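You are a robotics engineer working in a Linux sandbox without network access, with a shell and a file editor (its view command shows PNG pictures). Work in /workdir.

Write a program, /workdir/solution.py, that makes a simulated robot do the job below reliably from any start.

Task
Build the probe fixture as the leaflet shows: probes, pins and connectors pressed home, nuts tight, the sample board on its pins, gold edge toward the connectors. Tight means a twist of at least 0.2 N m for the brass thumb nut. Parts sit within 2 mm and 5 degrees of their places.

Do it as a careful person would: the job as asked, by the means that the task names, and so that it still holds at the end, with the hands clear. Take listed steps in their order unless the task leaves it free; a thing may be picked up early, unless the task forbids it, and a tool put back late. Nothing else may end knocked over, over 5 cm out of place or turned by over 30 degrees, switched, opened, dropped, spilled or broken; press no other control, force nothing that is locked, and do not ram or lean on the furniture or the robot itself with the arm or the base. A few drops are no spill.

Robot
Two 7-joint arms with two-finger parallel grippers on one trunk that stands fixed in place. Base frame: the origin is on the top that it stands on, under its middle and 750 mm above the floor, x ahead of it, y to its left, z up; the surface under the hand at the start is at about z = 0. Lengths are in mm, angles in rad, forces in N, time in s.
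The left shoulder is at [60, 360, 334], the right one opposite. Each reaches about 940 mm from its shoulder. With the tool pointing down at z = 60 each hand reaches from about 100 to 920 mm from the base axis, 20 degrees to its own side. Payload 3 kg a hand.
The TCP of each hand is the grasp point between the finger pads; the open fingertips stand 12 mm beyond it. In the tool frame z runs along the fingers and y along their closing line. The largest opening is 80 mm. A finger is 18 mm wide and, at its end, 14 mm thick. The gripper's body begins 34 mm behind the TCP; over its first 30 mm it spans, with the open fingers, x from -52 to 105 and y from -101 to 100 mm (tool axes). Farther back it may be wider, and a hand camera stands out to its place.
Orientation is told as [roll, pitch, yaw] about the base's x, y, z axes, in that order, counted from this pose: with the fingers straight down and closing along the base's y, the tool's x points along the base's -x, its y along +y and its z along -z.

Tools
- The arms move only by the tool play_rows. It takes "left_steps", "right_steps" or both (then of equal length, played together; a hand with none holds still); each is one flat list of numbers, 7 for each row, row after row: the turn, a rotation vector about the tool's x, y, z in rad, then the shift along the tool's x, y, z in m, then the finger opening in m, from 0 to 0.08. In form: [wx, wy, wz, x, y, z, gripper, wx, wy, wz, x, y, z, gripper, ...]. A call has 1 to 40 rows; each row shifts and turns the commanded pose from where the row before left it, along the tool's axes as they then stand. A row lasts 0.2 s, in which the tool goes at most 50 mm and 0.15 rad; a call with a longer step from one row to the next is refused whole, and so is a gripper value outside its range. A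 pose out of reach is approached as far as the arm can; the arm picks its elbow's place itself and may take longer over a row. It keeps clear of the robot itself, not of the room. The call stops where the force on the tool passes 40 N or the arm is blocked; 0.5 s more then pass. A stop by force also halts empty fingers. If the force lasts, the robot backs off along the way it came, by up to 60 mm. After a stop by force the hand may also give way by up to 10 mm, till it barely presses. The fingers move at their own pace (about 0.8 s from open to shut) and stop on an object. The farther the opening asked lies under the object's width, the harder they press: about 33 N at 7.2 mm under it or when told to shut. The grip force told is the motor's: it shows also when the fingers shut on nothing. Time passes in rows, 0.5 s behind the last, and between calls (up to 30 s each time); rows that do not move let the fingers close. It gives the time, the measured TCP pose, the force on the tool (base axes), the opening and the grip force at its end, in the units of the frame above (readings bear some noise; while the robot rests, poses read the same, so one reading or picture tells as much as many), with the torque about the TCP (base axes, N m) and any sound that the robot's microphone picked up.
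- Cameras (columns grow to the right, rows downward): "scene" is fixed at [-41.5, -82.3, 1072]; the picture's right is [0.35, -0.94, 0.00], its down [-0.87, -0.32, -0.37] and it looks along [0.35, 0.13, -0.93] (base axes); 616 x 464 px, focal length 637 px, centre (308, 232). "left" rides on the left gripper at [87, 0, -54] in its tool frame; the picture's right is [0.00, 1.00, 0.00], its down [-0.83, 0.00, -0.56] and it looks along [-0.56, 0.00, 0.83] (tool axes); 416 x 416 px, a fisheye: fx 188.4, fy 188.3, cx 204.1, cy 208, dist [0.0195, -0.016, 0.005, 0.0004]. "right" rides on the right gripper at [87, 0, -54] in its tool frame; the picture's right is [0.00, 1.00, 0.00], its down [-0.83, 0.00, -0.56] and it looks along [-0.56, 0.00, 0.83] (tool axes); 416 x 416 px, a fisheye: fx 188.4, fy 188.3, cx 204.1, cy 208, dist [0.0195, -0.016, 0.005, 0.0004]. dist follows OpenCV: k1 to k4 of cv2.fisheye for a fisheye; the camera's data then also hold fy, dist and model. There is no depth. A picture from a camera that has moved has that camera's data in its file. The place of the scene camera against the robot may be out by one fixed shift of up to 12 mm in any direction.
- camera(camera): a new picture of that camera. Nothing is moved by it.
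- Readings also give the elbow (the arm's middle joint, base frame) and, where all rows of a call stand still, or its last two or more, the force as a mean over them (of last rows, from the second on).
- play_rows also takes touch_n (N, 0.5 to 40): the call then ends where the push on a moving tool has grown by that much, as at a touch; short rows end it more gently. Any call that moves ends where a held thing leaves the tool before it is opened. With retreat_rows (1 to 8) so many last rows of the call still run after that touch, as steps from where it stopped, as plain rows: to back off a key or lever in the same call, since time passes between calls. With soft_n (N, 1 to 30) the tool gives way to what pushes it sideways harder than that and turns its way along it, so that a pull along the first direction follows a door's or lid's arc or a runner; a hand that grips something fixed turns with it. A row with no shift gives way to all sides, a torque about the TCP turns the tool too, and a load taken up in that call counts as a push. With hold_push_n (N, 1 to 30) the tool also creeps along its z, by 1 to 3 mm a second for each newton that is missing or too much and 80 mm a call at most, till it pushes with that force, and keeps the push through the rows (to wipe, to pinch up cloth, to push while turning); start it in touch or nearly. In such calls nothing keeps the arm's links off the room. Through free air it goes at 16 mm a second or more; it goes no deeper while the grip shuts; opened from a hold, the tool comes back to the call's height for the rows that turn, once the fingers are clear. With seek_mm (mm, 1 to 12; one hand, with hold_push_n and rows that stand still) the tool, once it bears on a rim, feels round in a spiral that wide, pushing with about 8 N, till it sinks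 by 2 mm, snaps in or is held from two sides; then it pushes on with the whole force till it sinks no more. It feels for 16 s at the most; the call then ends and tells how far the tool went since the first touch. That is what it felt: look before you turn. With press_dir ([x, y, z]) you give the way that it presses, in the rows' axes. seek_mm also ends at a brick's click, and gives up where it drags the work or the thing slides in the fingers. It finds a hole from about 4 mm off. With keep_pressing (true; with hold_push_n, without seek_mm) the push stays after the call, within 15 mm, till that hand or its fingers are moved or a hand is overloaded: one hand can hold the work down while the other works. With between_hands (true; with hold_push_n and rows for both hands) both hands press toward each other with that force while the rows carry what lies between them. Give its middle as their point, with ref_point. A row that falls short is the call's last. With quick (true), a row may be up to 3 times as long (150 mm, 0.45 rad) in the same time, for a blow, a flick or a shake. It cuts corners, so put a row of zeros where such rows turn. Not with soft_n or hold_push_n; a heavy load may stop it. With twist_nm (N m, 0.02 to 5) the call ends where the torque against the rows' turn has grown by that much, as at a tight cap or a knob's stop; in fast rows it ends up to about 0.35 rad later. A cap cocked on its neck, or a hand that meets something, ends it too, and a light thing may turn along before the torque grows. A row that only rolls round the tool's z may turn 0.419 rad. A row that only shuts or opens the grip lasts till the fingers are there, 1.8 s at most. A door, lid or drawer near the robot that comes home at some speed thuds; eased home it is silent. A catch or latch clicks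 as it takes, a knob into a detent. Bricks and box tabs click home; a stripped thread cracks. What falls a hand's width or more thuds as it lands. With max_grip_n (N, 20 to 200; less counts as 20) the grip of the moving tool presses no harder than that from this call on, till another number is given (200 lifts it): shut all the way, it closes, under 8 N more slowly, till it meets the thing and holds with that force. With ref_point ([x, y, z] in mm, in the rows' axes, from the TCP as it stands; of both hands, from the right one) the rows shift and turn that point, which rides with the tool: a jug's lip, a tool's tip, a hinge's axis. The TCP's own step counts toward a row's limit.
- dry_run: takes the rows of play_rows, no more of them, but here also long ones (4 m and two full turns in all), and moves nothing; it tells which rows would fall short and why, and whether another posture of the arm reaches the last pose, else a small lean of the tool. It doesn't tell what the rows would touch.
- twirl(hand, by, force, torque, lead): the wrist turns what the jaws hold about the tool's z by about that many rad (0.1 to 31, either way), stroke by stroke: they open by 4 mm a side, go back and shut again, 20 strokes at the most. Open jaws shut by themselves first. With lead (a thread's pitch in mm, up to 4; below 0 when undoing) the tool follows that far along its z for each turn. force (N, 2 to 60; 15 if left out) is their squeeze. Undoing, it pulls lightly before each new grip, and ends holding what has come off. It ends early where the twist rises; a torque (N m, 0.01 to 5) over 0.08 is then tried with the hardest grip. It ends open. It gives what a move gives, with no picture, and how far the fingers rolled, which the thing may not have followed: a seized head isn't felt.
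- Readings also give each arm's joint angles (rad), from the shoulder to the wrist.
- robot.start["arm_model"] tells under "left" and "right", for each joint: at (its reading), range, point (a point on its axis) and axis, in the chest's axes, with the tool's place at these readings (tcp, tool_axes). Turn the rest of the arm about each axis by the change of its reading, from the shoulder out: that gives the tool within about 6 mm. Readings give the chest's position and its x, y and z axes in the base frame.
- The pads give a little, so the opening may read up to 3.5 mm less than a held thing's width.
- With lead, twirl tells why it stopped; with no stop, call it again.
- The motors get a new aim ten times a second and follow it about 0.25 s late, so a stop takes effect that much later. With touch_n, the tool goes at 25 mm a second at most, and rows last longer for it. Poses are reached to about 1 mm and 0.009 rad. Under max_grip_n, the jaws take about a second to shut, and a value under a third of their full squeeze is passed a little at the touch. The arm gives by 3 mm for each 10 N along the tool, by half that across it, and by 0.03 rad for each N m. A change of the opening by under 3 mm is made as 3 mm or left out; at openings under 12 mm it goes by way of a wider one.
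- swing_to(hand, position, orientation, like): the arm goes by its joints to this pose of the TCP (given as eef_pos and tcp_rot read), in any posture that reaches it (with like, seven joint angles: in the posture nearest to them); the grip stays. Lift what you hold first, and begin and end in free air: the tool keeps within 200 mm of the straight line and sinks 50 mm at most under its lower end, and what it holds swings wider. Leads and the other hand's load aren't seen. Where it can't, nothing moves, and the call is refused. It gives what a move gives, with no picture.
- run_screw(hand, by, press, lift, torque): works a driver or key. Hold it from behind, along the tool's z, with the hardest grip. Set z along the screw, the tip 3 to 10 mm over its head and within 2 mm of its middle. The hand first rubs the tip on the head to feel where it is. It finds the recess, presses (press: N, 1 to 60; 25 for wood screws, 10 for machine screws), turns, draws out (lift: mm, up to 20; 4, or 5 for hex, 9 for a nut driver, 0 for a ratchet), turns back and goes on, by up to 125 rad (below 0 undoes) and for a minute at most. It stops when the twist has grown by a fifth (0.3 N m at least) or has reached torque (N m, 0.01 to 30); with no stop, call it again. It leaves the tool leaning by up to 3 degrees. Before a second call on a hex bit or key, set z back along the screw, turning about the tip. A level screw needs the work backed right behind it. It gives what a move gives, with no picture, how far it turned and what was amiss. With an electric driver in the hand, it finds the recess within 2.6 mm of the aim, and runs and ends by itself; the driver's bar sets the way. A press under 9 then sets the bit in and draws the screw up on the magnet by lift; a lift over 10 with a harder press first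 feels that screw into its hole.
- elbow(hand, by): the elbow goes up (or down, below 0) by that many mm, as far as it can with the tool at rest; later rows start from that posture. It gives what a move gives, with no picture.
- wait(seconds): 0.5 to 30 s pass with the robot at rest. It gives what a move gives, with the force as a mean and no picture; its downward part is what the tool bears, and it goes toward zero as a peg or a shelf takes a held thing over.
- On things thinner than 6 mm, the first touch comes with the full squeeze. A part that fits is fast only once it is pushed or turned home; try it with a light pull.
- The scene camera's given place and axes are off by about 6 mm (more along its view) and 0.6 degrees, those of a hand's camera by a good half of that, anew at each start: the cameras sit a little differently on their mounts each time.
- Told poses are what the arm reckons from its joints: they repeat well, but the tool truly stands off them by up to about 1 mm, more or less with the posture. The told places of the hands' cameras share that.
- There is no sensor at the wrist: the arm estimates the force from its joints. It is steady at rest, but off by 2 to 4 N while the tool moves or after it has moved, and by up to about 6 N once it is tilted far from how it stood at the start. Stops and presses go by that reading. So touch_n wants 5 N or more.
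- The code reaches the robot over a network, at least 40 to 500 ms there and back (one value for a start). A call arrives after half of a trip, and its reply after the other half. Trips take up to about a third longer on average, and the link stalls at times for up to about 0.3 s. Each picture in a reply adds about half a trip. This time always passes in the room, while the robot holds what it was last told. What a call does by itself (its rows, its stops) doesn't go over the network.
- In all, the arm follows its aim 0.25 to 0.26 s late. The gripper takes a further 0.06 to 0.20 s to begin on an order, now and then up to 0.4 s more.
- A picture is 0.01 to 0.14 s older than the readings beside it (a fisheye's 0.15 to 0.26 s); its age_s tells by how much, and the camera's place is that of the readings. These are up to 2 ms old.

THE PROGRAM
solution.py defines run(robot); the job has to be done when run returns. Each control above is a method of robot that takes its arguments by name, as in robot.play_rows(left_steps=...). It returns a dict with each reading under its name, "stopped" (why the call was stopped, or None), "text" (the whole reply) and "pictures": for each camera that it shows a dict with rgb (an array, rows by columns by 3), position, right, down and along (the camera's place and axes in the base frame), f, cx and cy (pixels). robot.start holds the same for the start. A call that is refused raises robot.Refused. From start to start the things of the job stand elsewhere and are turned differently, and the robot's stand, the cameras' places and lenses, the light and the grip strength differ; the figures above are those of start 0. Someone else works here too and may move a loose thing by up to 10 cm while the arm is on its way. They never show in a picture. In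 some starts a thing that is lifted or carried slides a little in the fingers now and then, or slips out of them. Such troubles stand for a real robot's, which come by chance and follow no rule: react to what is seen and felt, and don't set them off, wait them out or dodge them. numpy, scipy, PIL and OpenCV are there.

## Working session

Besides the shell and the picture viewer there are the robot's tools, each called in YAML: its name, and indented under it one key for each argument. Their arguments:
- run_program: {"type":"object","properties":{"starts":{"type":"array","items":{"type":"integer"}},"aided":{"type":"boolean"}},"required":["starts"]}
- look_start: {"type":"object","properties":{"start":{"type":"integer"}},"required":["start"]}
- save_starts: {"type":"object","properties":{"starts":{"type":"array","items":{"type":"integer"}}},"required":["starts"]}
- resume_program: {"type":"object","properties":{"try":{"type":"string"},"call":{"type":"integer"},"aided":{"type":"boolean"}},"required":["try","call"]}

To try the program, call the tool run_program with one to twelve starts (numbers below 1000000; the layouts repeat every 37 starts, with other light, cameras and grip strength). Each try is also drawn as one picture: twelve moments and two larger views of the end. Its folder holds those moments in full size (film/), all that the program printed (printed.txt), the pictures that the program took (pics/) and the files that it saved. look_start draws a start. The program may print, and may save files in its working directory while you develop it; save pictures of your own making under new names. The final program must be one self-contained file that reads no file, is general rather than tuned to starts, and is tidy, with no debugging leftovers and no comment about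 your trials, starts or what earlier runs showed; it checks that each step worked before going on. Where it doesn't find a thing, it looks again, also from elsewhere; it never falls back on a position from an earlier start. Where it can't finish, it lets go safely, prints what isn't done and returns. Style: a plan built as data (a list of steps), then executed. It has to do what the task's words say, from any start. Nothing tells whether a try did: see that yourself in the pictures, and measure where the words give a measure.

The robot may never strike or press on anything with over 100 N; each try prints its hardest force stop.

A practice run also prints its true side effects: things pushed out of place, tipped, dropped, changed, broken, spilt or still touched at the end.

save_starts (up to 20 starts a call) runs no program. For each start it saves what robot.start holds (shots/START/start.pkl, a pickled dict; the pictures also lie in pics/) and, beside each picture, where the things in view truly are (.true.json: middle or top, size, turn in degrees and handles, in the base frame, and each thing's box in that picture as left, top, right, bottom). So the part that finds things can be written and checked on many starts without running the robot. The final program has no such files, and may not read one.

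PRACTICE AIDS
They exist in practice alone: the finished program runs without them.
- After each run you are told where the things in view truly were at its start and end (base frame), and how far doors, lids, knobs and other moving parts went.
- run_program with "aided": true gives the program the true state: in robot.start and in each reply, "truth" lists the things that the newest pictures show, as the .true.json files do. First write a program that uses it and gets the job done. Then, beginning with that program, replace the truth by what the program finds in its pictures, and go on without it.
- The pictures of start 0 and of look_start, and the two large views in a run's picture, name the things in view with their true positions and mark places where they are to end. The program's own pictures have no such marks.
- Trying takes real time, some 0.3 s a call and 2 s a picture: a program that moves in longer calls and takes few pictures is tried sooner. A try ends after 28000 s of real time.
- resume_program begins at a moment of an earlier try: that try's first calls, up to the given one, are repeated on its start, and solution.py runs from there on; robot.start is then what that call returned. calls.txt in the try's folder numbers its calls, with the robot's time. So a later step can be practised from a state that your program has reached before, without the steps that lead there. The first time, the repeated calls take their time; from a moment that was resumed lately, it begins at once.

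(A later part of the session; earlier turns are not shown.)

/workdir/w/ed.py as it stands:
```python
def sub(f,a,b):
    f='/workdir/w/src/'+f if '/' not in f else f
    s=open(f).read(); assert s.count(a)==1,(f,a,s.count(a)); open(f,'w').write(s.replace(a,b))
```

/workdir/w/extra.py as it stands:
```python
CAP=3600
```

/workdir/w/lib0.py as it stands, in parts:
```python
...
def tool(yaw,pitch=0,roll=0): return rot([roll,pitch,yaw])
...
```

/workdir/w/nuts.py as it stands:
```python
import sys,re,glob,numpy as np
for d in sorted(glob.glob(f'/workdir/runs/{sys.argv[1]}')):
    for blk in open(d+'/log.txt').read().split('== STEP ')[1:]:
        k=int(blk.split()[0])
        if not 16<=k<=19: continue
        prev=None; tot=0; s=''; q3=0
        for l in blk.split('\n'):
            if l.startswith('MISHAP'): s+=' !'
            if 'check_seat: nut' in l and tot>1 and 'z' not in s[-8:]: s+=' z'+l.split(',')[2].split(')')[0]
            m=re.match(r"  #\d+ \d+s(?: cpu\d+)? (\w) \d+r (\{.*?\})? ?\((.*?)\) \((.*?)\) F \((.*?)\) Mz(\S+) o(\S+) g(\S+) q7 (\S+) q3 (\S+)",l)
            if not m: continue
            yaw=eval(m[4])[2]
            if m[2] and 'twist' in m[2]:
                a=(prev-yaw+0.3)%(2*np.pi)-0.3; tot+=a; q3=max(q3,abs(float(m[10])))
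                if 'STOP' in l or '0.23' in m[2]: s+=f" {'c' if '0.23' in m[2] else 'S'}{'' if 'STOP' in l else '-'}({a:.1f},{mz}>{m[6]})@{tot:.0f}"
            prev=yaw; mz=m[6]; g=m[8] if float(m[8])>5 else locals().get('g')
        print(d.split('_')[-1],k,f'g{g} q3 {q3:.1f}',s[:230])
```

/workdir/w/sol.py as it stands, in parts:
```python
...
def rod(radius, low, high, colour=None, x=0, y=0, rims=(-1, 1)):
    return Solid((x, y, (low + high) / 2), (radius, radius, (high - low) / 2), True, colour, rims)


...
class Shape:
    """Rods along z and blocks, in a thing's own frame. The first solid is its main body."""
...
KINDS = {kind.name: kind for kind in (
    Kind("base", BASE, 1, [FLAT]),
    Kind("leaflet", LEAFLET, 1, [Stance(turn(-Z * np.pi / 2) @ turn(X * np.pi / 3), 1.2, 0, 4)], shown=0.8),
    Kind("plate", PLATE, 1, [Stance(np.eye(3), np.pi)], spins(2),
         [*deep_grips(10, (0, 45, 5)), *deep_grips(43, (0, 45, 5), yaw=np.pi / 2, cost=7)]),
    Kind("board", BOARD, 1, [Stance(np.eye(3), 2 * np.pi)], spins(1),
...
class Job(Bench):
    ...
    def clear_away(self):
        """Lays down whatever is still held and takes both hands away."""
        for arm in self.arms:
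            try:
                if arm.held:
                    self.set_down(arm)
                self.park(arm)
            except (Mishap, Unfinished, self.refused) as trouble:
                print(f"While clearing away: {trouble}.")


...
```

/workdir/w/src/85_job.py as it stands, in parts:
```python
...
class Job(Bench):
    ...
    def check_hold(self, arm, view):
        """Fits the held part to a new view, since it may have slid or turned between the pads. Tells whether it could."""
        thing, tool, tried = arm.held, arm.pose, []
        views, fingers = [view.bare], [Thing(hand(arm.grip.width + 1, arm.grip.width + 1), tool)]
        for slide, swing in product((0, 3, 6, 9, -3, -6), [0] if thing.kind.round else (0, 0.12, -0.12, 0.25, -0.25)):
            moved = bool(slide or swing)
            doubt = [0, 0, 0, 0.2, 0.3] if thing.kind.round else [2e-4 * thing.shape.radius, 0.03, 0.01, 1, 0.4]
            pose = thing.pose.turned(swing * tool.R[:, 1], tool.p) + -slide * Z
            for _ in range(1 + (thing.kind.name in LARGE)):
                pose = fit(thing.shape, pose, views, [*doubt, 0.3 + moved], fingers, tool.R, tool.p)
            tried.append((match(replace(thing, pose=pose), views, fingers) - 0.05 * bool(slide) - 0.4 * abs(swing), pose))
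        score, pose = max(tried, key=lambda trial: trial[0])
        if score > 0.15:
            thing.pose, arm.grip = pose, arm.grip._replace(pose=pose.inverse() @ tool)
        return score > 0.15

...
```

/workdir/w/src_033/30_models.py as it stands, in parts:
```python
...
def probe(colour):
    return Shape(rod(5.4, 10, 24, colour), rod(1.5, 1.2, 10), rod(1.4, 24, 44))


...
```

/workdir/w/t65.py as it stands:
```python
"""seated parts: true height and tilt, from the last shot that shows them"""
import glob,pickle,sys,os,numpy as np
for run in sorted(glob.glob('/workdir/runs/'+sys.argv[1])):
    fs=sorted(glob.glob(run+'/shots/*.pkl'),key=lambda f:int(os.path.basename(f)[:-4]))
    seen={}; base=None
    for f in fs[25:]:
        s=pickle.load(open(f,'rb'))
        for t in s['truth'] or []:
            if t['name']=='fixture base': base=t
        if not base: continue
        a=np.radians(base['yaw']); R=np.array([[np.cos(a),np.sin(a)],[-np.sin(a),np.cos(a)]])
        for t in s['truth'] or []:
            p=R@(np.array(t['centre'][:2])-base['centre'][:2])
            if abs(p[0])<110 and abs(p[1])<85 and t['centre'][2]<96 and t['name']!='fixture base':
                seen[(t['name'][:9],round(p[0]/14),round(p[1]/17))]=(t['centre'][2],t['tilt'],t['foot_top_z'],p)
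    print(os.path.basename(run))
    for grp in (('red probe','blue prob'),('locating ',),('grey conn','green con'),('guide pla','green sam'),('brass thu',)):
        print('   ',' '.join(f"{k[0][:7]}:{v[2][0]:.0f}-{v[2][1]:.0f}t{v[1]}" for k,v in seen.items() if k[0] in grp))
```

```bash
cd /workdir/w; cat > e.py <<'EOF'
from ed import sub
sub('30_models.py', 'return Shape(rod(5.4, 10, 24, colour), rod(1.5, 1.2, 10), rod(1.4, 24, 44))', 'return Shape(rod(5, 10.3, 24.6, colour), rod(1.5, 1.2, 10.3), rod(1.55, 24.6, 44))')
sub('85_job.py', '- 0.05 * bool(slide)', '- 0.06 * bool(slide)')
EOF
python3 e.py; python3 build.py; export OMP_NUM_THREADS=1; (timeout 500 python3 t50.py 033_start29 -v > o29.txt 2>&1 &) ; timeout 500 python3 t50.py 033_start34 -v > o34.txt 2>&1; sleep 5; cat o29.txt o34.txt | cut -c1-200
```

```text
    red probe 0.42 (288.2,-10.6,32.4) tilt 0 yaw -87 off 1 (0, -90.0)
    red probe 0.33 (242.9,-111.8,33.1) tilt 0 yaw -89 off 2 (0, -90.0)
    red probe 0.43 (289.0,-110.1,32.5) tilt 0 yaw -89 off 0 (0, -90.0)
    blue probe 0.37 (242.4,-10.7,32.5) tilt 0 yaw -87 off 1 (0, -90.0)
    blue probe 0.39 (242.8,-60.5,32.6) tilt 0 yaw -93 off 1 (0, -90.0)
    blue probe 0.48 (288.9,-60.2,32.5) tilt 0 yaw -88 off 1 (0, -90.0)
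    pin 0.40 (242.9,-160.4,38.9) tilt 0 yaw -88 off 1 (0, -90.0)
    pin 0.44 (289.2,-159.8,39.2) tilt 0 yaw -89 off 1 (0, -90.0)
    green connector 0.58 (426.4,-129.9,25.5) tilt 0 yaw -90 off -1 None
    grey connector 0.47 (426.1,-39.7,25.5) tilt 0 yaw -90 off 1 (0, -90.0)
    nut 0.73 (326.6,-28.3,15.7) tilt 0 yaw -1 off -1 None
    nut 0.70 (337.8,-74.1,15.3) tilt 0 yaw 6 off -1 None
    nut 0.60 (443.8,-179.1,14.9) tilt 0 yaw 81 off -1 None
    nut 0.58 (334.8,-160.1,15.0) tilt 0 yaw 4 off -1 None
    spacer 0.55 (398.8,-182.1,21.9) tilt 0 yaw 1 off 0 (0, -162.0)
    spacer 0.55 (389.5,-142.7,21.9) tilt 0 yaw 5 off 1 (0, 136.0)
    spacer 0.51 (390.8,-77.9,22.3) tilt 0 yaw -1 off 0 (0, -150.0)
    spacer 0.49 (380.3,-9.9,22.2) tilt 0 yaw 2 off 1 (0, -90.0)
033_start34 16 views cpu 4 mem 296 missing {}
```

```bash
cd /workdir/w; sleep 20; cat o29.txt | cut -c1-200; echo; ps aux | grep t50 | head; cat t50.py
```

```text
    red probe 0.36 (288.5,-10.0,32.2) tilt 0 yaw -89 off 1 (0, -90.0)
    red probe 0.50 (242.0,-110.3,32.1) tilt 0 yaw -89 off 1 (0, -90.0)
    red probe 0.50 (287.8,-109.8,32.1) tilt 0 yaw -89 off 1 (0, -90.0)
    blue probe 0.40 (242.6,-10.3,32.5) tilt 0 yaw -88 off 1 (0, -90.0)
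    blue probe 0.41 (242.8,-59.7,32.5) tilt 0 yaw -91 off 1 (0, -90.0)
    blue probe 0.42 (288.6,-59.7,32.0) tilt 0 yaw -93 off 0 (0, -90.0)
    pin 0.46 (242.0,-160.0,38.4) tilt 0 yaw -86 off 1 (0, -90.0)
    pin 0.44 (288.1,-160.1,38.7) tilt 0 yaw -89 off 1 (0, -90.0)
    grey connector 0.42 (426.1,-39.7,24.8) tilt 0 yaw -91 off 1 (0, -90.0)
    nut 0.70 (333.9,-160.0,14.3) tilt 0 yaw 25 off -1 None
    nut 0.67 (415.2,-169.0,14.6) tilt 0 yaw 10 off -1 None
    nut 0.66 (334.0,-109.9,14.4) tilt 0 yaw 3 off -1 None
    nut 0.63 (321.4,6.2,14.9) tilt 0 yaw -7 off -1 None
    spacer 0.55 (426.3,3.0,21.4) tilt 0 yaw -5 off 1 (0, -87.0)
    spacer 0.54 (394.2,-102.4,21.4) tilt 0 yaw -8 off 1 (0, -116.0)
    spacer 0.50 (431.5,-92.9,21.4) tilt 0 yaw -12 off 1 (0, -109.0)
    spacer 0.45 (383.3,5.7,21.7) tilt 0 yaw -14 off 1 (0, -101.0)
    green connector 0.54 (397.6,-41.2,13.8) tilt 90 yaw 118 off -1 None
033_start29 16 views cpu 11 mem 312 missing {}

agent    12481  0.0  0.0   4320  2648 ?        S    13:40   0:00 grep t50
"""t50.py run: replay the small-part survey offline"""
from dv import *
import resource,time,types,re,os
run=sys.argv[1]; log=open(f'/workdir/runs/{run}/log.txt').read().split('== STEP')[1]
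# shots before the first small note
head=log.split('NOTE red probe')[0] if 'NOTE red probe' in log else log
n=max(int(k) for k in re.findall(r'shot (\d+)',head))+1
S=[load(run,k) for k in range(n)]; last=pickle.load(open(f'/workdir/runs/{run}/shots/{n-1}.pkl','rb'))
views=[]
for k in range(n):
    s=pickle.load(open(f'/workdir/runs/{run}/shots/{k}.pkl','rb')); d=last['state']['arms'][s['side']=='left']; tool=Pose(*s['pose'])
    v=View(s['pic'],tool@Pose(*d['mount']),d['white']); v.cover(hand(s['gap'],s['gap']),tool,grow=0.5); views.append(v)
T={}
for s in S:
    for t in s.truth or []: T[(t['name'],tuple(t['centre']))]=t
b=Bench.__new__(Bench); b.things=[t for t in S[-1].things if t.kind.name in LARGE]; b.arms=Job(types.SimpleNamespace(Refused=KeyError,start=pickle.load(open('/workdir/shots/0/start.pkl','rb')))).arms
b.bulky=find_bulky(views[:11],(90,620,-700,800))
def show(t,tag):
    c=t.pose((t.shape.cloud.min(0)+t.shape.cloud.max(0))/2); U=[u for u in T.values() if NAMES.get(u['name'],u['name'])==t.kind.name]
    u=min(U,key=lambda u:length(c-u['centre'])) if U else None; off=length(c-u['centre']) if u else -1
    if tag or off>3 or t.score<0.36 or '-v' in sys.argv: print('  ',tag,t.kind.name,'%.2f'%t.score,descr(t.shape,t.pose),'off %.0f'%off,u and (u['tilt'],u['yaw']))
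b.look_closer=lambda t,v:show(t,'CLOSER')
t0=time.process_time(); tray=b.known('tray')[0]
b.locate([k for k in KINDS.values() if k.name not in LARGE],views,np.clip(around(tray.middle,260),(70,70,-700,-700),(540,540,700,700)),[5])
for t in b.things:
    if t.kind.name not in LARGE: show(t,'')
for u in T.values():
    nm=NAMES.get(u['name'],u['name'])
    if nm in KINDS and nm not in LARGE and not any(length(t.middle-u['centre'])<12 for t in b.known(nm)): print('   MISSED',u['name'],u['centre'],u['tilt'],u['yaw'])
print(run,n,'views cpu %.0f'%(time.process_time()-t0),'mem',resource.getrusage(resource.RUSAGE_SELF).ru_maxrss//1024,'missing',{k.name:b.missing(k) for k in KINDS.values() if b.missing(k)})
```

```bash
cd /workdir/w; cat > e.py <<'EOF'
from ed import sub
sub('85_job.py', '''        """Lays down whatever is still held and takes both hands away."""
        for arm in self.arms:''', '''        """Lays down whatever is still held and takes both hands away, in up to three attempts."""
        for arm in self.arms * 3:''')
EOF
python3 e.py; python3 build.py dev extra.py; export OMP_NUM_THREADS=1; python3 -c "
import sol
for k in sol.KINDS.values(): print(k.name,len(k.grips))
"; timeout 500 python3 smoke.py 12 2>&1 | tail -8; cp -r src src_034
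```

```text
base 0
leaflet 0
plate 25
board 48
tray 0
red probe 126
blue probe 126
pin 140
nut 98
spacer 182
green connector 406
grey connector 392
                        ~~~~~~^^^^
  File "/workdir/w/sol.py", line 1742, in do
    return step.skill(self, step) if step.part else step.skill(self)
           ~~~~~~~~~~^^^^^^^^^^^^
  File "/workdir/w/sol.py", line 1690, in screw_on
    options += [(cost, arm, grip, tool.R, angle)] * (angle > 0.3)
               ~~~~~~~~~~~~~~~~~~~~~~~~~~~~~~~~~~~^~~~~~~~~~~~~~~
TypeError: can't multiply sequence by non-int of type 'numpy.bool'
```

```bash
cd /workdir/w; cat > e.py <<'EOF'
from ed import sub
sub('85_job.py', '''            options += [(cost, arm, grip, tool.R, angle)] * (angle > 0.3)
''', '''            if angle > 0.3:
                options.append((cost, arm, grip, tool.R, angle))
''')
EOF
python3 e.py; python3 build.py dev extra.py; export OMP_NUM_THREADS=1; cat smoke.py; (timeout 500 python3 smoke.py 12 3 0.15 2>&1 | tail -12 > s2.txt &); timeout 500 python3 smoke.py 12 2>&1 | tail -8; sleep 10; cat s2.txt
```

```text
"""runs the steps against a fake robot, only to catch Python errors"""
from t56 import *
import random
random.seed(int(sys.argv[2]) if len(sys.argv)>2 else 0); BAD=float(sys.argv[3]) if len(sys.argv)>3 else 0
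job=world('013_start'+sys.argv[1]); s=load('024_start7',30)
class R:
    Refused=KeyError; start=fake().start; st=dict(start); n=0
    def put(s,side,po,gap=None):
        s.st[side+'_eef_pos']=list(po.p); s.st[side+'_tcp_rot']=list(Rotation.from_matrix(po.R@tool_axes(0)).as_euler('xyz'))
        if gap is not None: s.st[side+'_opening']=gap
    def play_rows(s,**k):
        side='left' if 'left_steps' in k else 'right'; arm=job.arms[side=='left']; r=s.st[side+'_tcp_rot']; po=Pose(tool_axes(r[2],r[1],r[0]),s.st[side+'_eef_pos']); s.n+=1
        rows=np.array(k[side+'_steps']).reshape(-1,7); assert 1<=len(rows)<=40 and (length(rows[:,3:6])<=.05).all() and (length(rows[:,:3])<=.419).all() and (0<=rows[:,6]).all()
        for row in rows: po=po@Pose(turn(row[:3]),row[3:6]*1000)
        fr=sys._getframe(1); names=[]
        while fr: names.append(fr.f_code.co_name); loc=fr.f_locals; s.w=loc['grip'].width if fr.f_code.co_name in('grasp','screw_on') and 'grip' in loc and 'shut' in names else getattr(s,'w',10); fr=fr.f_back
        s.put(side,po,rows[-1,6]*1000 or s.w-1); bad=random.random()<BAD
        if bad and 'touch_down' in names and 'touch_n' in k: s.put(side,po+12*Z)
        stop=('twist_nm' in k and (k['twist_nm']<.25 or random.random()<.2)) or ('catch_thread' in names and 'touch_n' in k and not bad) or (bad and random.random()<.1)
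        return {**s.st,'stopped':'x' if stop else None,'text':'' if bad else 'snap'}
    def dry_run(s,**k): return {'text':'fall short' if random.random()<BAD/5 else ''}
    def swing_to(s,hand,position,orientation,like): s.put(hand,Pose(tool_axes(*orientation[::-1]),position)); return s.st
    def camera(s_,camera): return {'pictures':{camera:s.pic}}
r=R()
for a in job.arms: a.robot=r; a.white=(190,190,190)
sol.fit=lambda shape,pose,*a,**k:pose; sol.match=lambda *a,**k:0.1 if random.random()<BAD else 0.6; sol.polish=lambda sh,st,R_,m,*a:[Pose(R_[0],m[0]-R_[0]@sh.middle)]
def hunt(kind,place):
    lost=min((t for t in job.things if t.score==0 and t.kind.name==kind.name),key=lambda t:length(t.middle-place)); job.things.append(replace(lost,score=.6))
job.hunt=hunt
for st in PLAN[1:]: job.do(st); print(st.name,r.n,end='; ',flush=True)
job.clear_away()
the red probe at (-28, 3) 14; the red probe at (28, 3) 28; the red probe at (28, 37) 42; the blue probe at (0, 3) 55; the blue probe at (-28, 37) 68; the blue probe at (0, 37) 81; the pin at (-56, 20) 95; the pin at (56, 20) 109; the grey connector at (-45, -66) 127; the green connector at (45, -66) 146; the spacer at (-86, -18) 158; the spacer at (86, 58) 170; the spacer at (86, -18) 182; the spacer at (-86, 58) 203; the plate at (0, 20) 216; the nut at (-86, -18) 255; the nut at (86, 58) 294; the nut at (86, -18) 338; the nut at (-86, 58) 386; the board at (0, 20) 398; 
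```

```bash
cd /workdir/w; sleep 30; cat s2.txt | cut -c1-1500; rm -rf src_034; cp -r src src_034; ps aux | grep smoke | wc -l
```

```text
3
```

```bash
cd /workdir/w; sleep 60; cat s2.txt | cut -c1-1500; ps aux | grep smoke | wc -l
```

```text
the red probe at (-28, 3) 14; the red probe at (28, 3) 29; the red probe at (28, 37) 43; the blue probe at (0, 3) 57; the blue probe at (-28, 37) 70; the blue probe at (0, 37) 83; the pin at (-56, 20): the base doesn't seem to be where it was.
the pin at (-56, 20) 99; the pin at (56, 20) 121; the grey connector at (-45, -66): the left arm was stopped on its way.
the grey connector at (-45, -66) 136; the green connector at (45, -66) 155; the spacer at (-86, -18) 167; the spacer at (86, 58): the base doesn't seem to be where it was.
the spacer at (86, 58) 181; the spacer at (86, -18) 193; the spacer at (-86, 58): the left arm was stopped on its way.
the spacer at (-86, 58) 216; the plate at (0, 20) 228; the nut at (-86, -18) 267; the nut at (86, 58) 307; the nut at (86, -18): the right arm doesn't reach the place in that posture.
the nut at (86, -18): the right arm was stopped on its way.
the nut at (86, -18): the left arm was stopped on its way.
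the nut at (86, -18) 407; the nut at (-86, 58) 489; the board at (0, 20) 502; 
1
```

run_program:
  starts: [30,31,35,49,54,57,61,73]
  aided: true

```text
start 30: the program ran to its end; ended at 1904 s after 932 calls; force stops 0; side effects: none; picture: runs/034_start30/film.png
truly, at the start (base frame, mm): fixture base middle [224.0, 168.0, 40.0], turned 145.0 degrees; white spacer middle [344.0, 9.0, 22.0], turned -28.0 degrees; white spacer middle [381.0, -60.0, 22.0], turned -90.0 degrees; white spacer middle [381.0, -110.0, 22.0], turned -90.0 degrees; white spacer middle [192.0, -193.0, 8.0], turned 92.0 degrees; guide plate middle [285.0, 510.0, 27.0], turned -2.0 degrees; green sample board middle [281.0, 399.0, 28.0], turned -2.0 degrees; red probe middle [243.0, -110.0, 32.0], turned -90.0 degrees; blue probe middle [243.0, -10.0, 32.0], turned -90.0 degrees; red probe middle [289.0, -110.0, 32.0], turned -90.0 degrees; blue probe middle [243.0, -60.0, 32.0], turned -90.0 degrees; blue probe middle [289.0, -60.0, 32.0], turned -90.0 degrees; red probe middle [289.0, -10.0, 32.0], turned -90.0 degrees; locating pin middle [243.0, -160.0, 38.0], turned -90.0 degrees; locating pin middle [289.0, -160.0, 38.0], turned -90.0 degrees; grey connector middle [461.0, -17.0, 11.0], turned 110.0 degrees
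truly, at the end (base frame, mm): fixture base middle [223.0, 167.0, 40.0], turned 145.0 degrees; guide plate middle [211.0, 150.0, 72.0], turned -35.0 degrees; green sample board middle [211.0, 150.0, 92.0], turned 146.0 degrees; locating pin middle [165.0, 182.0, 65.0], turned -127.0 degrees; grey connector middle [298.0, 195.0, 51.0], turned -34.0 degrees; green connector middle [224.0, 246.0, 51.0], turned -35.0 degrees; brass thumb nut middle [261.0, 70.0, 76.0], turned 9.0 degrees; brass thumb nut middle [304.0, 133.0, 76.0], turned -83.0 degrees; brass thumb nut middle [119.0, 168.0, 76.0], turned -117.0 degrees; brass thumb nut middle [162.0, 230.0, 76.0], turned -134.0 degrees; yellow t-shirt middle [412.0, 730.0, 43.0], its own corners (two of the hem, then the upper outer ends) [[290.0, 741.0, 6.0], [428.0, 747.0, 5.0], [303.0, 631.0, 9.0], [333.0, 797.0, 5.0]], the middle of its top edge [545.0, 706.0, 13.0], 13% lying open; laundry tote middle [415.0, 725.0, 38.0], turned -90.0 degrees; plate holder middle [283.0, 465.0, 10.0], turned -92.0 degrees
the nut at (86, -18): the right arm doesn't reach the place in that posture.
the board at (0, 20): the left arm doesn't reach the place in that posture.
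the board at (0, 20): the left arm doesn't reach the place in that posture.
the board at (0, 20): the left arm doesn't reach the place in that posture.
the board at (0, 20): the board didn't go home.
The fixture is built.

start 31: the program ran to its end; ended at 1240 s after 728 calls; force stops 0; side effects: none; picture: runs/034_start31/film.png
truly, at the start (base frame, mm): fixture base middle [315.0, 165.0, 40.0], turned -90.0 degrees; white spacer middle [384.0, 4.0, 22.0], turned 14.0 degrees; white spacer middle [372.0, -149.0, 22.0], turned -55.0 degrees; white spacer middle [398.0, -104.0, 22.0], turned -40.0 degrees; white spacer middle [396.0, -28.0, 22.0], turned -75.0 degrees; guide plate middle [279.0, 479.0, 27.0], turned -9.0 degrees; green sample board middle [261.0, 370.0, 28.0], turned -9.0 degrees; red probe middle [243.0, -110.0, 32.0], turned -90.0 degrees; blue probe middle [243.0, -10.0, 32.0], turned -90.0 degrees; red probe middle [289.0, -110.0, 32.0], turned -90.0 degrees; blue probe middle [243.0, -60.0, 32.0], turned -90.0 degrees; blue probe middle [289.0, -60.0, 32.0], turned -90.0 degrees; red probe middle [289.0, -10.0, 32.0], turned -90.0 degrees; locating pin middle [243.0, -160.0, 38.0], turned -90.0 degrees; locating pin middle [289.0, -160.0, 38.0], turned -90.0 degrees; grey connector middle [427.0, -40.0, 25.0], turned -90.0 degrees
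truly, at the end (base frame, mm): fixture base middle [315.0, 165.0, 40.0], turned -90.0 degrees; white spacer middle [373.0, 79.0, 49.0], turned 58.0 degrees; guide plate middle [334.0, 165.0, 72.0], turned -90.0 degrees; green sample board middle [334.0, 165.0, 92.0], turned -90.0 degrees; locating pin middle [335.0, 108.0, 65.0], turned -31.0 degrees; grey connector middle [249.0, 210.0, 51.0], turned 90.0 degrees; green connector middle [249.0, 120.0, 51.0], turned 89.0 degrees; brass thumb nut middle [297.0, 79.0, 76.0], turned -39.0 degrees; brass thumb nut middle [297.0, 251.0, 76.0], turned -35.0 degrees; brass thumb nut middle [373.0, 78.0, 76.0], turned -39.0 degrees; brass thumb nut middle [373.0, 250.0, 76.0], turned -30.0 degrees; yellow t-shirt middle [412.0, 730.0, 43.0], its own corners (two of the hem, then the upper outer ends) [[290.0, 741.0, 6.0], [428.0, 747.0, 5.0], [303.0, 631.0, 9.0], [333.0, 797.0, 5.0]], the middle of its top edge [545.0, 706.0, 13.0], 13% lying open; laundry tote middle [415.0, 725.0, 38.0], turned -90.0 degrees
the board at (0, 20): the right arm doesn't reach the place in that posture.
The fixture is built.

start 35: the program ran to its end; ended at 1375 s after 733 calls; force stops 0; side effects: none; picture: runs/034_start35/film.png
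truly, at the start (base frame, mm): fixture base middle [278.0, 150.0, 40.0], turned -96.0 degrees; white spacer middle [391.0, -75.0, 22.0], turned -25.0 degrees; white spacer middle [439.0, -174.0, 22.0], turned -95.0 degrees; white spacer middle [377.0, -209.0, 8.0], turned -179.0 degrees; white spacer middle [386.0, -145.0, 22.0], turned -157.0 degrees; guide plate middle [283.0, 489.0, 27.0], turned 12.0 degrees; green sample board middle [261.0, 356.0, 28.0], turned -7.0 degrees; red probe middle [243.0, -110.0, 32.0], turned -90.0 degrees; blue probe middle [243.0, -10.0, 32.0], turned -90.0 degrees; red probe middle [289.0, -110.0, 32.0], turned -90.0 degrees; blue probe middle [243.0, -60.0, 32.0], turned -90.0 degrees; blue probe middle [289.0, -60.0, 32.0], turned -90.0 degrees; red probe middle [289.0, -10.0, 32.0], turned -90.0 degrees; locating pin middle [243.0, -160.0, 38.0], turned -90.0 degrees; locating pin middle [289.0, -160.0, 38.0], turned -90.0 degrees; grey connector middle [427.0, -40.0, 25.0], turned -90.0 degrees
truly, at the end (base frame, mm): fixture base middle [278.0, 150.0, 40.0], turned -95.0 degrees; white spacer middle [328.0, 58.0, 49.0], turned -81.0 degrees; guide plate middle [297.0, 149.0, 72.0], turned -96.0 degrees; green sample board middle [298.0, 149.0, 92.0], turned -95.0 degrees; locating pin middle [293.0, 93.0, 65.0], turned -65.0 degrees; grey connector middle [216.0, 201.0, 51.0], turned -96.0 degrees; green connector middle [208.0, 111.0, 51.0], turned -95.0 degrees; brass thumb nut middle [252.0, 66.0, 76.0], turned -69.0 degrees; brass thumb nut middle [344.0, 230.0, 76.0], turned 63.0 degrees; brass thumb nut middle [328.0, 59.0, 76.0], turned 7.0 degrees; brass thumb nut middle [268.0, 237.0, 76.0], turned -29.0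 degrees; yellow t-shirt middle [412.0, 730.0, 43.0], its own corners (two of the hem, then the upper outer ends) [[290.0, 741.0, 6.0], [428.0, 747.0, 5.0], [303.0, 631.0, 9.0], [333.0, 797.0, 5.0]], the middle of its top edge [545.0, 706.0, 13.0], 13% lying open; laundry tote middle [415.0, 725.0, 38.0], turned -90.0 degrees
The fixture is built.

start 49: the program ran to its end; ended at 1677 s after 815 calls; force stops 0; side effects: none; picture: runs/034_start49/film.png
truly, at the start (base frame, mm): fixture base middle [361.0, 107.0, 40.0], turned 99.0 degrees; white spacer middle [394.0, -73.0, 22.0], turned 16.0 degrees; white spacer middle [433.0, -136.0, 22.0], turned 101.0 degrees; white spacer middle [381.0, -160.0, 22.0], turned -90.0 degrees; white spacer middle [439.0, -259.0, 8.0], turned 4.0 degrees; guide plate middle [231.0, 423.0, 26.0], turned 167.0 degrees; green sample board middle [264.0, 312.0, 28.0], turned -9.0 degrees; red probe middle [243.0, -160.0, 32.0], turned -90.0 degrees; blue probe middle [243.0, -60.0, 32.0], turned -90.0 degrees; red probe middle [289.0, -160.0, 32.0], turned -90.0 degrees; blue probe middle [243.0, -110.0, 32.0], turned -90.0 degrees; blue probe middle [289.0, -110.0, 32.0], turned -90.0 degrees; red probe middle [289.0, -60.0, 32.0], turned -90.0 degrees; locating pin middle [243.0, -210.0, 38.0], turned -90.0 degrees; locating pin middle [289.0, -210.0, 38.0], turned -90.0 degrees; grey connector middle [427.0, -90.0, 25.0], turned -90.0 degrees
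truly, at the end (base frame, mm): fixture base middle [360.0, 107.0, 40.0], turned 98.0 degrees; white spacer middle [291.0, 184.0, 48.0], turned 135.0 degrees; white spacer middle [390.0, 25.0, 48.0], turned 4.0 degrees; white spacer middle [315.0, 14.0, 48.0], turned -7.0 degrees; guide plate middle [341.0, 105.0, 72.0], turned 98.0 degrees; green sample board middle [341.0, 105.0, 92.0], turned 98.0 degrees; red probe middle [354.0, 135.0, 59.0], turned -131.0 degrees; blue probe middle [328.0, 74.0, 59.0], turned -111.0 degrees; red probe middle [320.0, 130.0, 59.0], turned -97.0 degrees; blue probe middle [357.0, 107.0, 59.0], turned -50.0 degrees; blue probe middle [324.0, 102.0, 59.0], turned -11.0 degrees; red probe middle [361.0, 79.0, 59.0], turned -22.0 degrees; locating pin middle [333.0, 160.0, 65.0], turned -60.0 degrees; locating pin middle [349.0, 49.0, 65.0], turned -38.0 degrees; grey connector middle [432.0, 72.0, 51.0], turned -82.0 degrees; green connector middle [419.0, 161.0, 51.0], turned -82.0 degrees
the pin at (-56, 20): the pin slipped out of the fingers.
the spacer at (-86, -18): the base doesn't seem to be where it was.
The fixture is built.

start 54: the program ran to its end; ended at 1906 s after 910 calls; force stops 0; side effects: none; picture: runs/034_start54/film.png
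truly, at the start (base frame, mm): fixture base middle [235.0, 163.0, 40.0], turned 83.0 degrees; white spacer middle [381.0, -10.0, 22.0], turned -90.0 degrees; white spacer middle [444.0, 10.0, 22.0], turned 20.0 degrees; white spacer middle [459.0, -206.0, 8.0], turned 26.0 degrees; white spacer middle [130.0, -160.0, 15.0], turned -65.0 degrees; guide plate middle [319.0, 471.0, 27.0], turned 4.0 degrees; green sample board middle [327.0, 360.0, 28.0], turned 4.0 degrees; red probe middle [243.0, -110.0, 32.0], turned -90.0 degrees; blue probe middle [243.0, -10.0, 32.0], turned -90.0 degrees; red probe middle [289.0, -110.0, 32.0], turned -90.0 degrees; blue probe middle [243.0, -60.0, 32.0], turned -90.0 degrees; blue probe middle [289.0, -60.0, 32.0], turned -90.0 degrees; red probe middle [289.0, -10.0, 32.0], turned -90.0 degrees; locating pin middle [243.0, -160.0, 38.0], turned -90.0 degrees; locating pin middle [289.0, -160.0, 38.0], turned -90.0 degrees; grey connector middle [402.0, -82.0, 21.0], turned 35.0 degrees
truly, at the end (base frame, mm): fixture base middle [235.0, 163.0, 40.0], turned 82.0 degrees; guide plate middle [215.0, 165.0, 72.0], turned -98.0 degrees; green sample board middle [214.0, 165.0, 92.0], turned 82.0 degrees; grey connector middle [294.0, 109.0, 51.0], turned 83.0 degrees; green connector middle [306.0, 198.0, 51.0], turned 83.0 degrees; brass thumb nut middle [189.0, 255.0, 76.0], turned -74.0 degrees; brass thumb nut middle [241.0, 75.0, 76.0], turned -63.0 degrees; brass thumb nut middle [264.0, 245.0, 76.0], turned -41.0 degrees; brass thumb nut middle [166.0, 85.0, 76.0], turned -26.0 degrees; yellow t-shirt middle [412.0, 730.0, 43.0], its own corners (two of the hem, then the upper outer ends) [[290.0, 741.0, 6.0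], [428.0, 747.0, 5.0], [303.0, 631.0, 9.0], [333.0, 797.0, 5.0]], the middle of its top edge [545.0, 706.0, 13.0], 13% lying open; laundry tote middle [415.0, 725.0, 38.0], turned -90.0 degrees
the spacer at (86, -18): the spacer doesn't seem to be where it was.
the spacer at (-86, 58): the fingers didn't get hold of the spacer.
the spacer at (-86, 58): the fingers didn't get hold of the spacer.
The fixture is built.

start 57: the program ran to its end; ended at 1584 s after 857 calls; force stops 0; side effects: none; picture: runs/034_start57/film.png
truly, at the start (base frame, mm): fixture base middle [315.0, 165.0, 40.0], turned -90.0 degrees; white spacer middle [403.0, -30.0, 22.0], turned -69.0 degrees; white spacer middle [389.0, -70.0, 22.0], turned 10.0 degrees; white spacer middle [381.0, -110.0, 22.0], turned -90.0 degrees; white spacer middle [470.0, -93.0, 8.0], turned -89.0 degrees; guide plate middle [275.0, 518.0, 27.0], turned -2.0 degrees; green sample board middle [278.0, 381.0, 28.0], turned 11.0 degrees; red probe middle [243.0, -110.0, 32.0], turned -90.0 degrees; blue probe middle [243.0, -10.0, 32.0], turned -90.0 degrees; red probe middle [289.0, -110.0, 32.0], turned -90.0 degrees; blue probe middle [243.0, -60.0, 32.0], turned -90.0 degrees; blue probe middle [289.0, -60.0, 32.0], turned -90.0 degrees; red probe middle [289.0, -10.0, 32.0], turned -90.0 degrees; locating pin middle [243.0, -160.0, 38.0], turned -90.0 degrees; locating pin middle [289.0, -160.0, 38.0], turned -90.0 degrees; grey connector middle [458.0, -16.0, 9.0], turned -92.0 degrees
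truly, at the end (base frame, mm): fixture base middle [315.0, 165.0, 40.0], turned -90.0 degrees; white spacer middle [373.0, 78.0, 48.0], turned 37.0 degrees; white spacer middle [298.0, 252.0, 48.0], turned 23.0 degrees; white spacer middle [373.0, 250.0, 48.0], turned -15.0 degrees; guide plate middle [335.0, 165.0, 72.0], turned -90.0 degrees; green sample board middle [336.0, 165.0, 92.0], turned -90.0 degrees; grey connector middle [249.0, 210.0, 51.0], turned -90.0 degrees; green connector middle [249.0, 120.0, 51.0], turned 90.0 degrees; brass thumb nut middle [298.0, 251.0, 76.0], turned -37.0 degrees; brass thumb nut middle [297.0, 79.0, 76.0], turned -40.0 degrees; brass thumb nut middle [373.0, 79.0, 76.0], turned -46.0 degrees; brass thumb nut middle [374.0, 251.0, 76.0], turned -80.0 degrees; yellow t-shirt middle [412.0, 730.0, 43.0], its own corners (two of the hem, then the upper outer ends) [[290.0, 741.0, 6.0], [428.0, 747.0, 5.0], [303.0, 631.0, 9.0], [333.0, 797.0, 5.0]], the middle of its top edge [545.0, 706.0, 13.0], 13% lying open; laundry tote middle [415.0, 725.0, 38.0], turned -90.0 degrees; plate holder middle [265.0, 446.0, 10.0], turned -79.0 degrees
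the grey connector at (-45, -66): the right arm doesn't reach the place in that posture.
the grey connector at (-45, -66): the right arm doesn't reach the place in that posture.
the spacer at (-86, 58): the fingers didn't get hold of the spacer.
the spacer at (-86, 58): the spacer didn't go home.
The fixture is built.

start 61: the program ran to its end; ended at 1572 s after 776 calls; force stops 0; side effects: none; picture: runs/034_start61/film.png
truly, at the start (base frame, mm): fixture base middle [223.0, 61.0, 40.0], turned -14.0 degrees; white spacer middle [381.0, -110.0, 22.0], turned -90.0 degrees; white spacer middle [381.0, -160.0, 22.0], turned -90.0 degrees; white spacer middle [348.0, -210.0, 22.0], turned 48.0 degrees; white spacer middle [381.0, -260.0, 22.0], turned -90.0 degrees; guide plate middle [305.0, 392.0, 27.0], turned -1.0 degrees; green sample board middle [304.0, 281.0, 28.0], turned -1.0 degrees; red probe middle [243.0, -210.0, 32.0], turned -90.0 degrees; blue probe middle [243.0, -110.0, 32.0], turned -90.0 degrees; red probe middle [289.0, -210.0, 32.0], turned -90.0 degrees; blue probe middle [243.0, -160.0, 32.0], turned -90.0 degrees; blue probe middle [289.0, -160.0, 32.0], turned -90.0 degrees; red probe middle [289.0, -110.0, 32.0], turned -90.0 degrees; locating pin middle [243.0, -260.0, 38.0], turned -90.0 degrees; locating pin middle [289.0, -260.0, 38.0], turned -90.0 degrees; grey connector middle [427.0, -140.0, 25.0], turned -90.0 degrees
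truly, at the end (base frame, mm): fixture base middle [222.0, 59.0, 40.0], turned -14.0 degrees; white spacer middle [302.0, 21.0, 48.0], turned -127.0 degrees; white spacer middle [320.0, 95.0, 48.0], turned 67.0 degrees; guide plate middle [227.0, 78.0, 72.0], turned -14.0 degrees; green sample board middle [228.0, 78.0, 92.0], turned -13.0 degrees; grey connector middle [163.0, 6.0, 51.0], turned 166.0 degrees; green connector middle [250.0, -16.0, 51.0], turned -14.0 degrees; brass thumb nut middle [320.0, 95.0, 76.0], turned -57.0 degrees; brass thumb nut middle [135.0, 62.0, 76.0], turned -53.0 degrees; brass thumb nut middle [153.0, 136.0, 76.0], turned 4.0 degrees; brass thumb nut middle [302.0, 21.0, 76.0], turned -28.0 degrees; yellow t-shirt middle [412.0, 630.0, 43.0], its own corners (two of the hem, then the upper outer ends) [[290.0, 641.0, 6.0], [428.0, 647.0, 5.0], [303.0, 531.0, 9.0], [333.0, 697.0, 5.0]], the middle of its top edge [545.0, 606.0, 13.0], 13% lying open; laundry tote middle [415.0, 625.0, 38.0], turned -90.0 degrees; folded yellow t-shirt middle [377.0, -476.0, 29.0], turned -89.0 degrees; folded yellow t-shirt middle [395.0, -483.0, 9.0], turned -91.0 degrees
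the nut at (-86, 58): the nut was laid where it can be gripped better.
The fixture is built.

start 73: the program ran to its end; ended at 1391 s after 747 calls; force stops 0; side effects: none; picture: runs/034_start73/film.png
truly, at the start (base frame, mm): fixture base middle [236.0, 162.0, 40.0], turned -154.0 degrees; white spacer middle [381.0, -10.0, 22.0], turned -90.0 degrees; white spacer middle [381.0, -60.0, 22.0], turned -90.0 degrees; white spacer middle [381.0, -110.0, 22.0], turned -90.0 degrees; white spacer middle [381.0, -160.0, 22.0], turned -90.0 degrees; guide plate middle [275.0, 483.0, 27.0], turned 4.0 degrees; green sample board middle [283.0, 373.0, 28.0], turned 4.0 degrees; red probe middle [243.0, -110.0, 32.0], turned -90.0 degrees; blue probe middle [243.0, -10.0, 32.0], turned -90.0 degrees; red probe middle [289.0, -110.0, 32.0], turned -90.0 degrees; blue probe middle [243.0, -60.0, 32.0], turned -90.0 degrees; blue probe middle [289.0, -60.0, 32.0], turned -90.0 degrees; red probe middle [289.0, -10.0, 32.0], turned -90.0 degrees; locating pin middle [243.0, -160.0, 38.0], turned -90.0 degrees; locating pin middle [289.0, -160.0, 38.0], turned -90.0 degrees; grey connector middle [427.0, -40.0, 25.0], turned -90.0 degrees
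truly, at the end (base frame, mm): fixture base middle [236.0, 162.0, 40.0], turned -153.0 degrees; guide plate middle [246.0, 143.0, 72.0], turned 27.0 degrees; green sample board middle [246.0, 144.0, 92.0], turned -153.0 degrees; locating pin middle [195.0, 119.0, 65.0], turned -108.0 degrees; grey connector middle [247.0, 241.0, 51.0], turned 27.0 degrees; green connector middle [167.0, 201.0, 51.0], turned 27.0 degrees; brass thumb nut middle [305.0, 216.0, 76.0], turned -29.0 degrees; brass thumb nut middle [185.0, 71.0, 76.0], turned -48.0 degrees; brass thumb nut middle [151.0, 139.0, 76.0], turned -20.0 degrees; brass thumb nut middle [339.0, 148.0, 76.0], turned 174.0 degrees; yellow t-shirt middle [412.0, 730.0, 43.0], its own corners (two of the hem, then the upper outer ends) [[290.0, 741.0, 6.0], [428.0, 747.0, 5.0], [303.0, 631.0, 9.0], [333.0, 797.0, 5.0]], the middle of its top edge [545.0, 706.0, 13.0], 13% lying open; laundry tote middle [415.0, 725.0, 38.0], turned -90.0 degrees
the nut at (-86, 58): the nut slipped out of the fingers.
The fixture is built.
```

```bash
cd /workdir/w; python3 t65.py '034*' 2>&1 | tail -30; python3 nuts.py '034*' 2>&1 | tail -40; grep -h "^END" /workdir/runs/034*/log.txt
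```

```text
034_start49
    red pro:36-82t0 red pro:36-82t0 red pro:36-82t0 blue pr:36-82t0 blue pr:36-82t0 blue pr:36-82t0
    locatin:36-94t0 locatin:36-94t0
    grey co:37-65t0
    guide p:63-82t0 green s:83-101t0
    
034_start54
    red pro:36-82t0 red pro:36-82t0 red pro:36-82t0 blue pr:36-82t0 blue pr:36-82t0 blue pr:36-82t0
    locatin:36-94t1 locatin:36-94t0
    grey co:37-65t0 green c:37-65t2
    guide p:63-82t0 green s:83-101t1
    
034_start57
    red pro:36-82t0 red pro:36-82t0 red pro:36-82t0 blue pr:39-85t0 blue pr:37-83t0 blue pr:36-82t0
    locatin:36-94t0 locatin:36-94t0
    grey co:37-65t0
    guide p:63-82t0 green s:81-103t3
    
034_start61
    red pro:36-82t0 red pro:36-82t0 red pro:36-82t0 blue pr:36-82t0 blue pr:36-82t0 blue pr:36-82t0
    locatin:36-94t1 locatin:36-94t1
    grey co:37-65t0
    guide p:63-82t0 green s:83-101t1
    
034_start73
    red pro:36-82t0 red pro:36-82t0 red pro:36-82t0 blue pr:36-82t0 blue pr:36-82t0 blue pr:36-82t0
    locatin:36-94t1 locatin:36-94t1
    grey co:37-65t0
    guide p:63-82t0 green s:83-101t1
    
start30 16 g29 q3 0.4  S(0.9,-0.19>-0.04)@36 c(0.0,-0.04>-0.04)@36 c(0.5,0.12>0.09)@37
start30 17 g29 q3 0.4  S(0.3,0.06>0.16)@36 c(0.1,0.04>0.05)@36 c(0.1,0.08>-0.08)@37
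start30 18 g29 q3 0.5  ! S(0.3,0.06>-0.02)@37 c(0.2,0.20>-0.24)@38 c(0.3,0.10>-0.01)@38
start30 19 g29 q3 0.5  S(1.8,0.24>0.05)@37 c(0.1,0.15>0.22)@37 c(0.1,0.11>0.08)@37
start31 16 g35 q3 0.7  S(0.6,-0.04>0.19)@36 c(0.1,-0.05>-0.16)@36 c(0.1,-0.05>0.19)@36
start31 17 g35 q3 0.5  S(3.1,0.03>0.26)@35 c(0.0,-0.06>0.08)@35 c(0.0,0.02>-0.11)@35
start31 18 g35 q3 0.7  S(0.5,0.00>0.10)@36 c(0.0,-0.02>0.02)@36 c(0.0,0.21>0.06)@36
start31 19 g35 q3 0.3  S(3.2,0.01>0.15)@35 c(0.2,-0.03>-0.07)@35 c(0.2,0.07>-0.11)@36
start35 16 g38 q3 0.7  S(3.2,-0.10>-0.04)@35 c(0.0,-0.24>-0.21)@35 c(0.0,-0.14>-0.38)@35
start35 17 g38 q3 0.4  S(2.5,-0.28>-0.35)@35 c(0.1,-0.10>-0.27)@35 c(0.1,-0.43>-0.58)@35
start35 18 g39 q3 0.5  S(2.8,-0.14>0.07)@35 c(0.2,-0.29>-0.26)@35 c(0.2,-0.30>-0.44)@35
start35 19 g39 q3 0.5  S(2.9,-0.07>0.13)@35 c(0.2,-0.03>-0.10)@35 c(0.2,-0.11>-0.04)@35
start49 16 g44 q3 0.6  S(2.9,-0.03>-0.26)@35 c(0.0,0.03>-0.11)@35 c(0.2,-0.06>-0.16)@35
start49 17 g44 q3 0.8  S(3.2,-0.01>-0.24)@35 c(0.0,-0.15>-0.31)@35 c(0.0,0.00>-0.38)@35
start49 18 g44 q3 0.3  S(2.8,-0.16>0.10)@35 c(0.2,-0.10>-0.12)@35 c(0.0,-0.28>-0.32)@35
start49 19 g44 q3 0.6  S(0.1,0.06>-0.06)@35 c(0.1,-0.12>-0.20)@35 c(0.1,-0.03>-0.32)@35
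start54 16 g36 q3 0.9  S(0.5,-0.15>-0.14)@36 c-(0.6,0.04>-0.02)@36 S(1.9,-0.10>-0.06)@38 c(0.3,-0.35>-0.42)@38 c(0.4,0.01>-0.14)@39
start54 17 g36 q3 0.8  S(1.2,0.00>-0.10)@38 c(0.2,0.00>-0.08)@38 c(0.2,-0.05>-0.12)@38
start54 18 g35 q3 0.7  S(1.3,-0.08>0.19)@1 c-(0.6,0.22>0.11)@2 S(1.6,0.00>0.21)@35 c(0.2,0.19>-0.05)@36 c(0.2,-0.09>-0.11)@36
start54 19 g35 q3 0.5  S(3.2,0.23>0.16)@35 c(0.0,0.11>0.43)@35 c(0.0,0.40>0.25)@35
start57 16 g28 q3 0.6  S(0.2,-0.15>0.09)@35 c(0.3,-0.11>-0.08)@36 c(0.2,-0.08>-0.15)@36
start57 17 g28 q3 0.5  S(0.5,-0.22>0.06)@23 c-(0.6,0.03>-0.17)@24 S(2.7,-0.22>0.07)@29 c(0.2,-0.11>0.13)@30 c-(0.6,0.02>-0.05)@30 S(0.1,0.01>-0.03)@37 c(0.0,-0.06>-0.37)@37 c(0.0,-0.28>-0.17)@37
start57 18 g28 q3 0.3  S(2.5,-0.18>-0.02)@6 c-(0.6,-0.15>-0.12)@6 S(0.5,-0.04>0.04)@36 c(0.1,-0.21>-0.21)@36 c(0.5,-0.15>-0.09)@36
start57 19 g28 q3 0.4  S(0.2,-0.11>-0.05)@39 c(0.1,-0.08>-0.06)@39 c(0.1,-0.17>-0.13)@39
start61 16 g45 q3 0.6  S(1.0,-0.18>0.06)@17 c(0.1,-0.06>-0.13)@17 c-(0.6,-0.07>0.12)@18 S(2.2,0.02>-0.09)@36 c(0.1,0.09>-0.41)@36 c(0.0,0.05>-0.16)@36
start61 17 g45 q3 0.5  S(3.2,0.02>0.20)@35 c(0.0,-0.25>-0.09)@35 c(0.0,0.15>-0.26)@35
start61 18 g45 q3 0.7  S(2.9,0.09>-0.07)@35 c(0.0,0.10>-0.15)@35 c(0.0,0.08>-0.30)@35
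start61 19 g45 q3 0.8  ! S(0.3,-0.10>-0.29)@36 c(0.4,-0.05>-0.38)@36 c(0.0,0.02>-0.12)@36
start73 16 g34 q3 0.8  S(0.5,-0.28>-0.33)@36 c(0.0,-0.18>-0.05)@36 c(0.0,-0.10>-0.23)@36
start73 17 g34 q3 0.6  S(0.3,-0.27>-0.32)@36 c(0.0,-0.19>-0.27)@36 c(0.1,-0.19>-0.34)@36
start73 18 g34 q3 0.6  S(0.4,-0.20>-0.08)@36 c(0.0,-0.28>-0.24)@36 c(0.0,-0.28>-0.14)@36
start73 19 g34 q3 1.4  ! S(3.1,0.03>-0.04)@38 c(0.4,0.12>-0.10)@39 c(0.1,0.21>-0.08)@39
END at 1904s, 932 calls, 116 shots, cpu 135 mem 515
END at 1240s, 728 calls, 105 shots, cpu 56 mem 412
END at 1375s, 732 calls, 104 shots, cpu 80 mem 443
END at 1677s, 815 calls, 120 shots, cpu 107 mem 501
END at 1906s, 910 calls, 135 shots, cpu 259 mem 479
END at 1584s, 857 calls, 125 shots, cpu 144 mem 466
END at 1572s, 776 calls, 104 shots, cpu 88 mem 439
END at 1390s, 746 calls, 108 shots, cpu 65 mem 395
```

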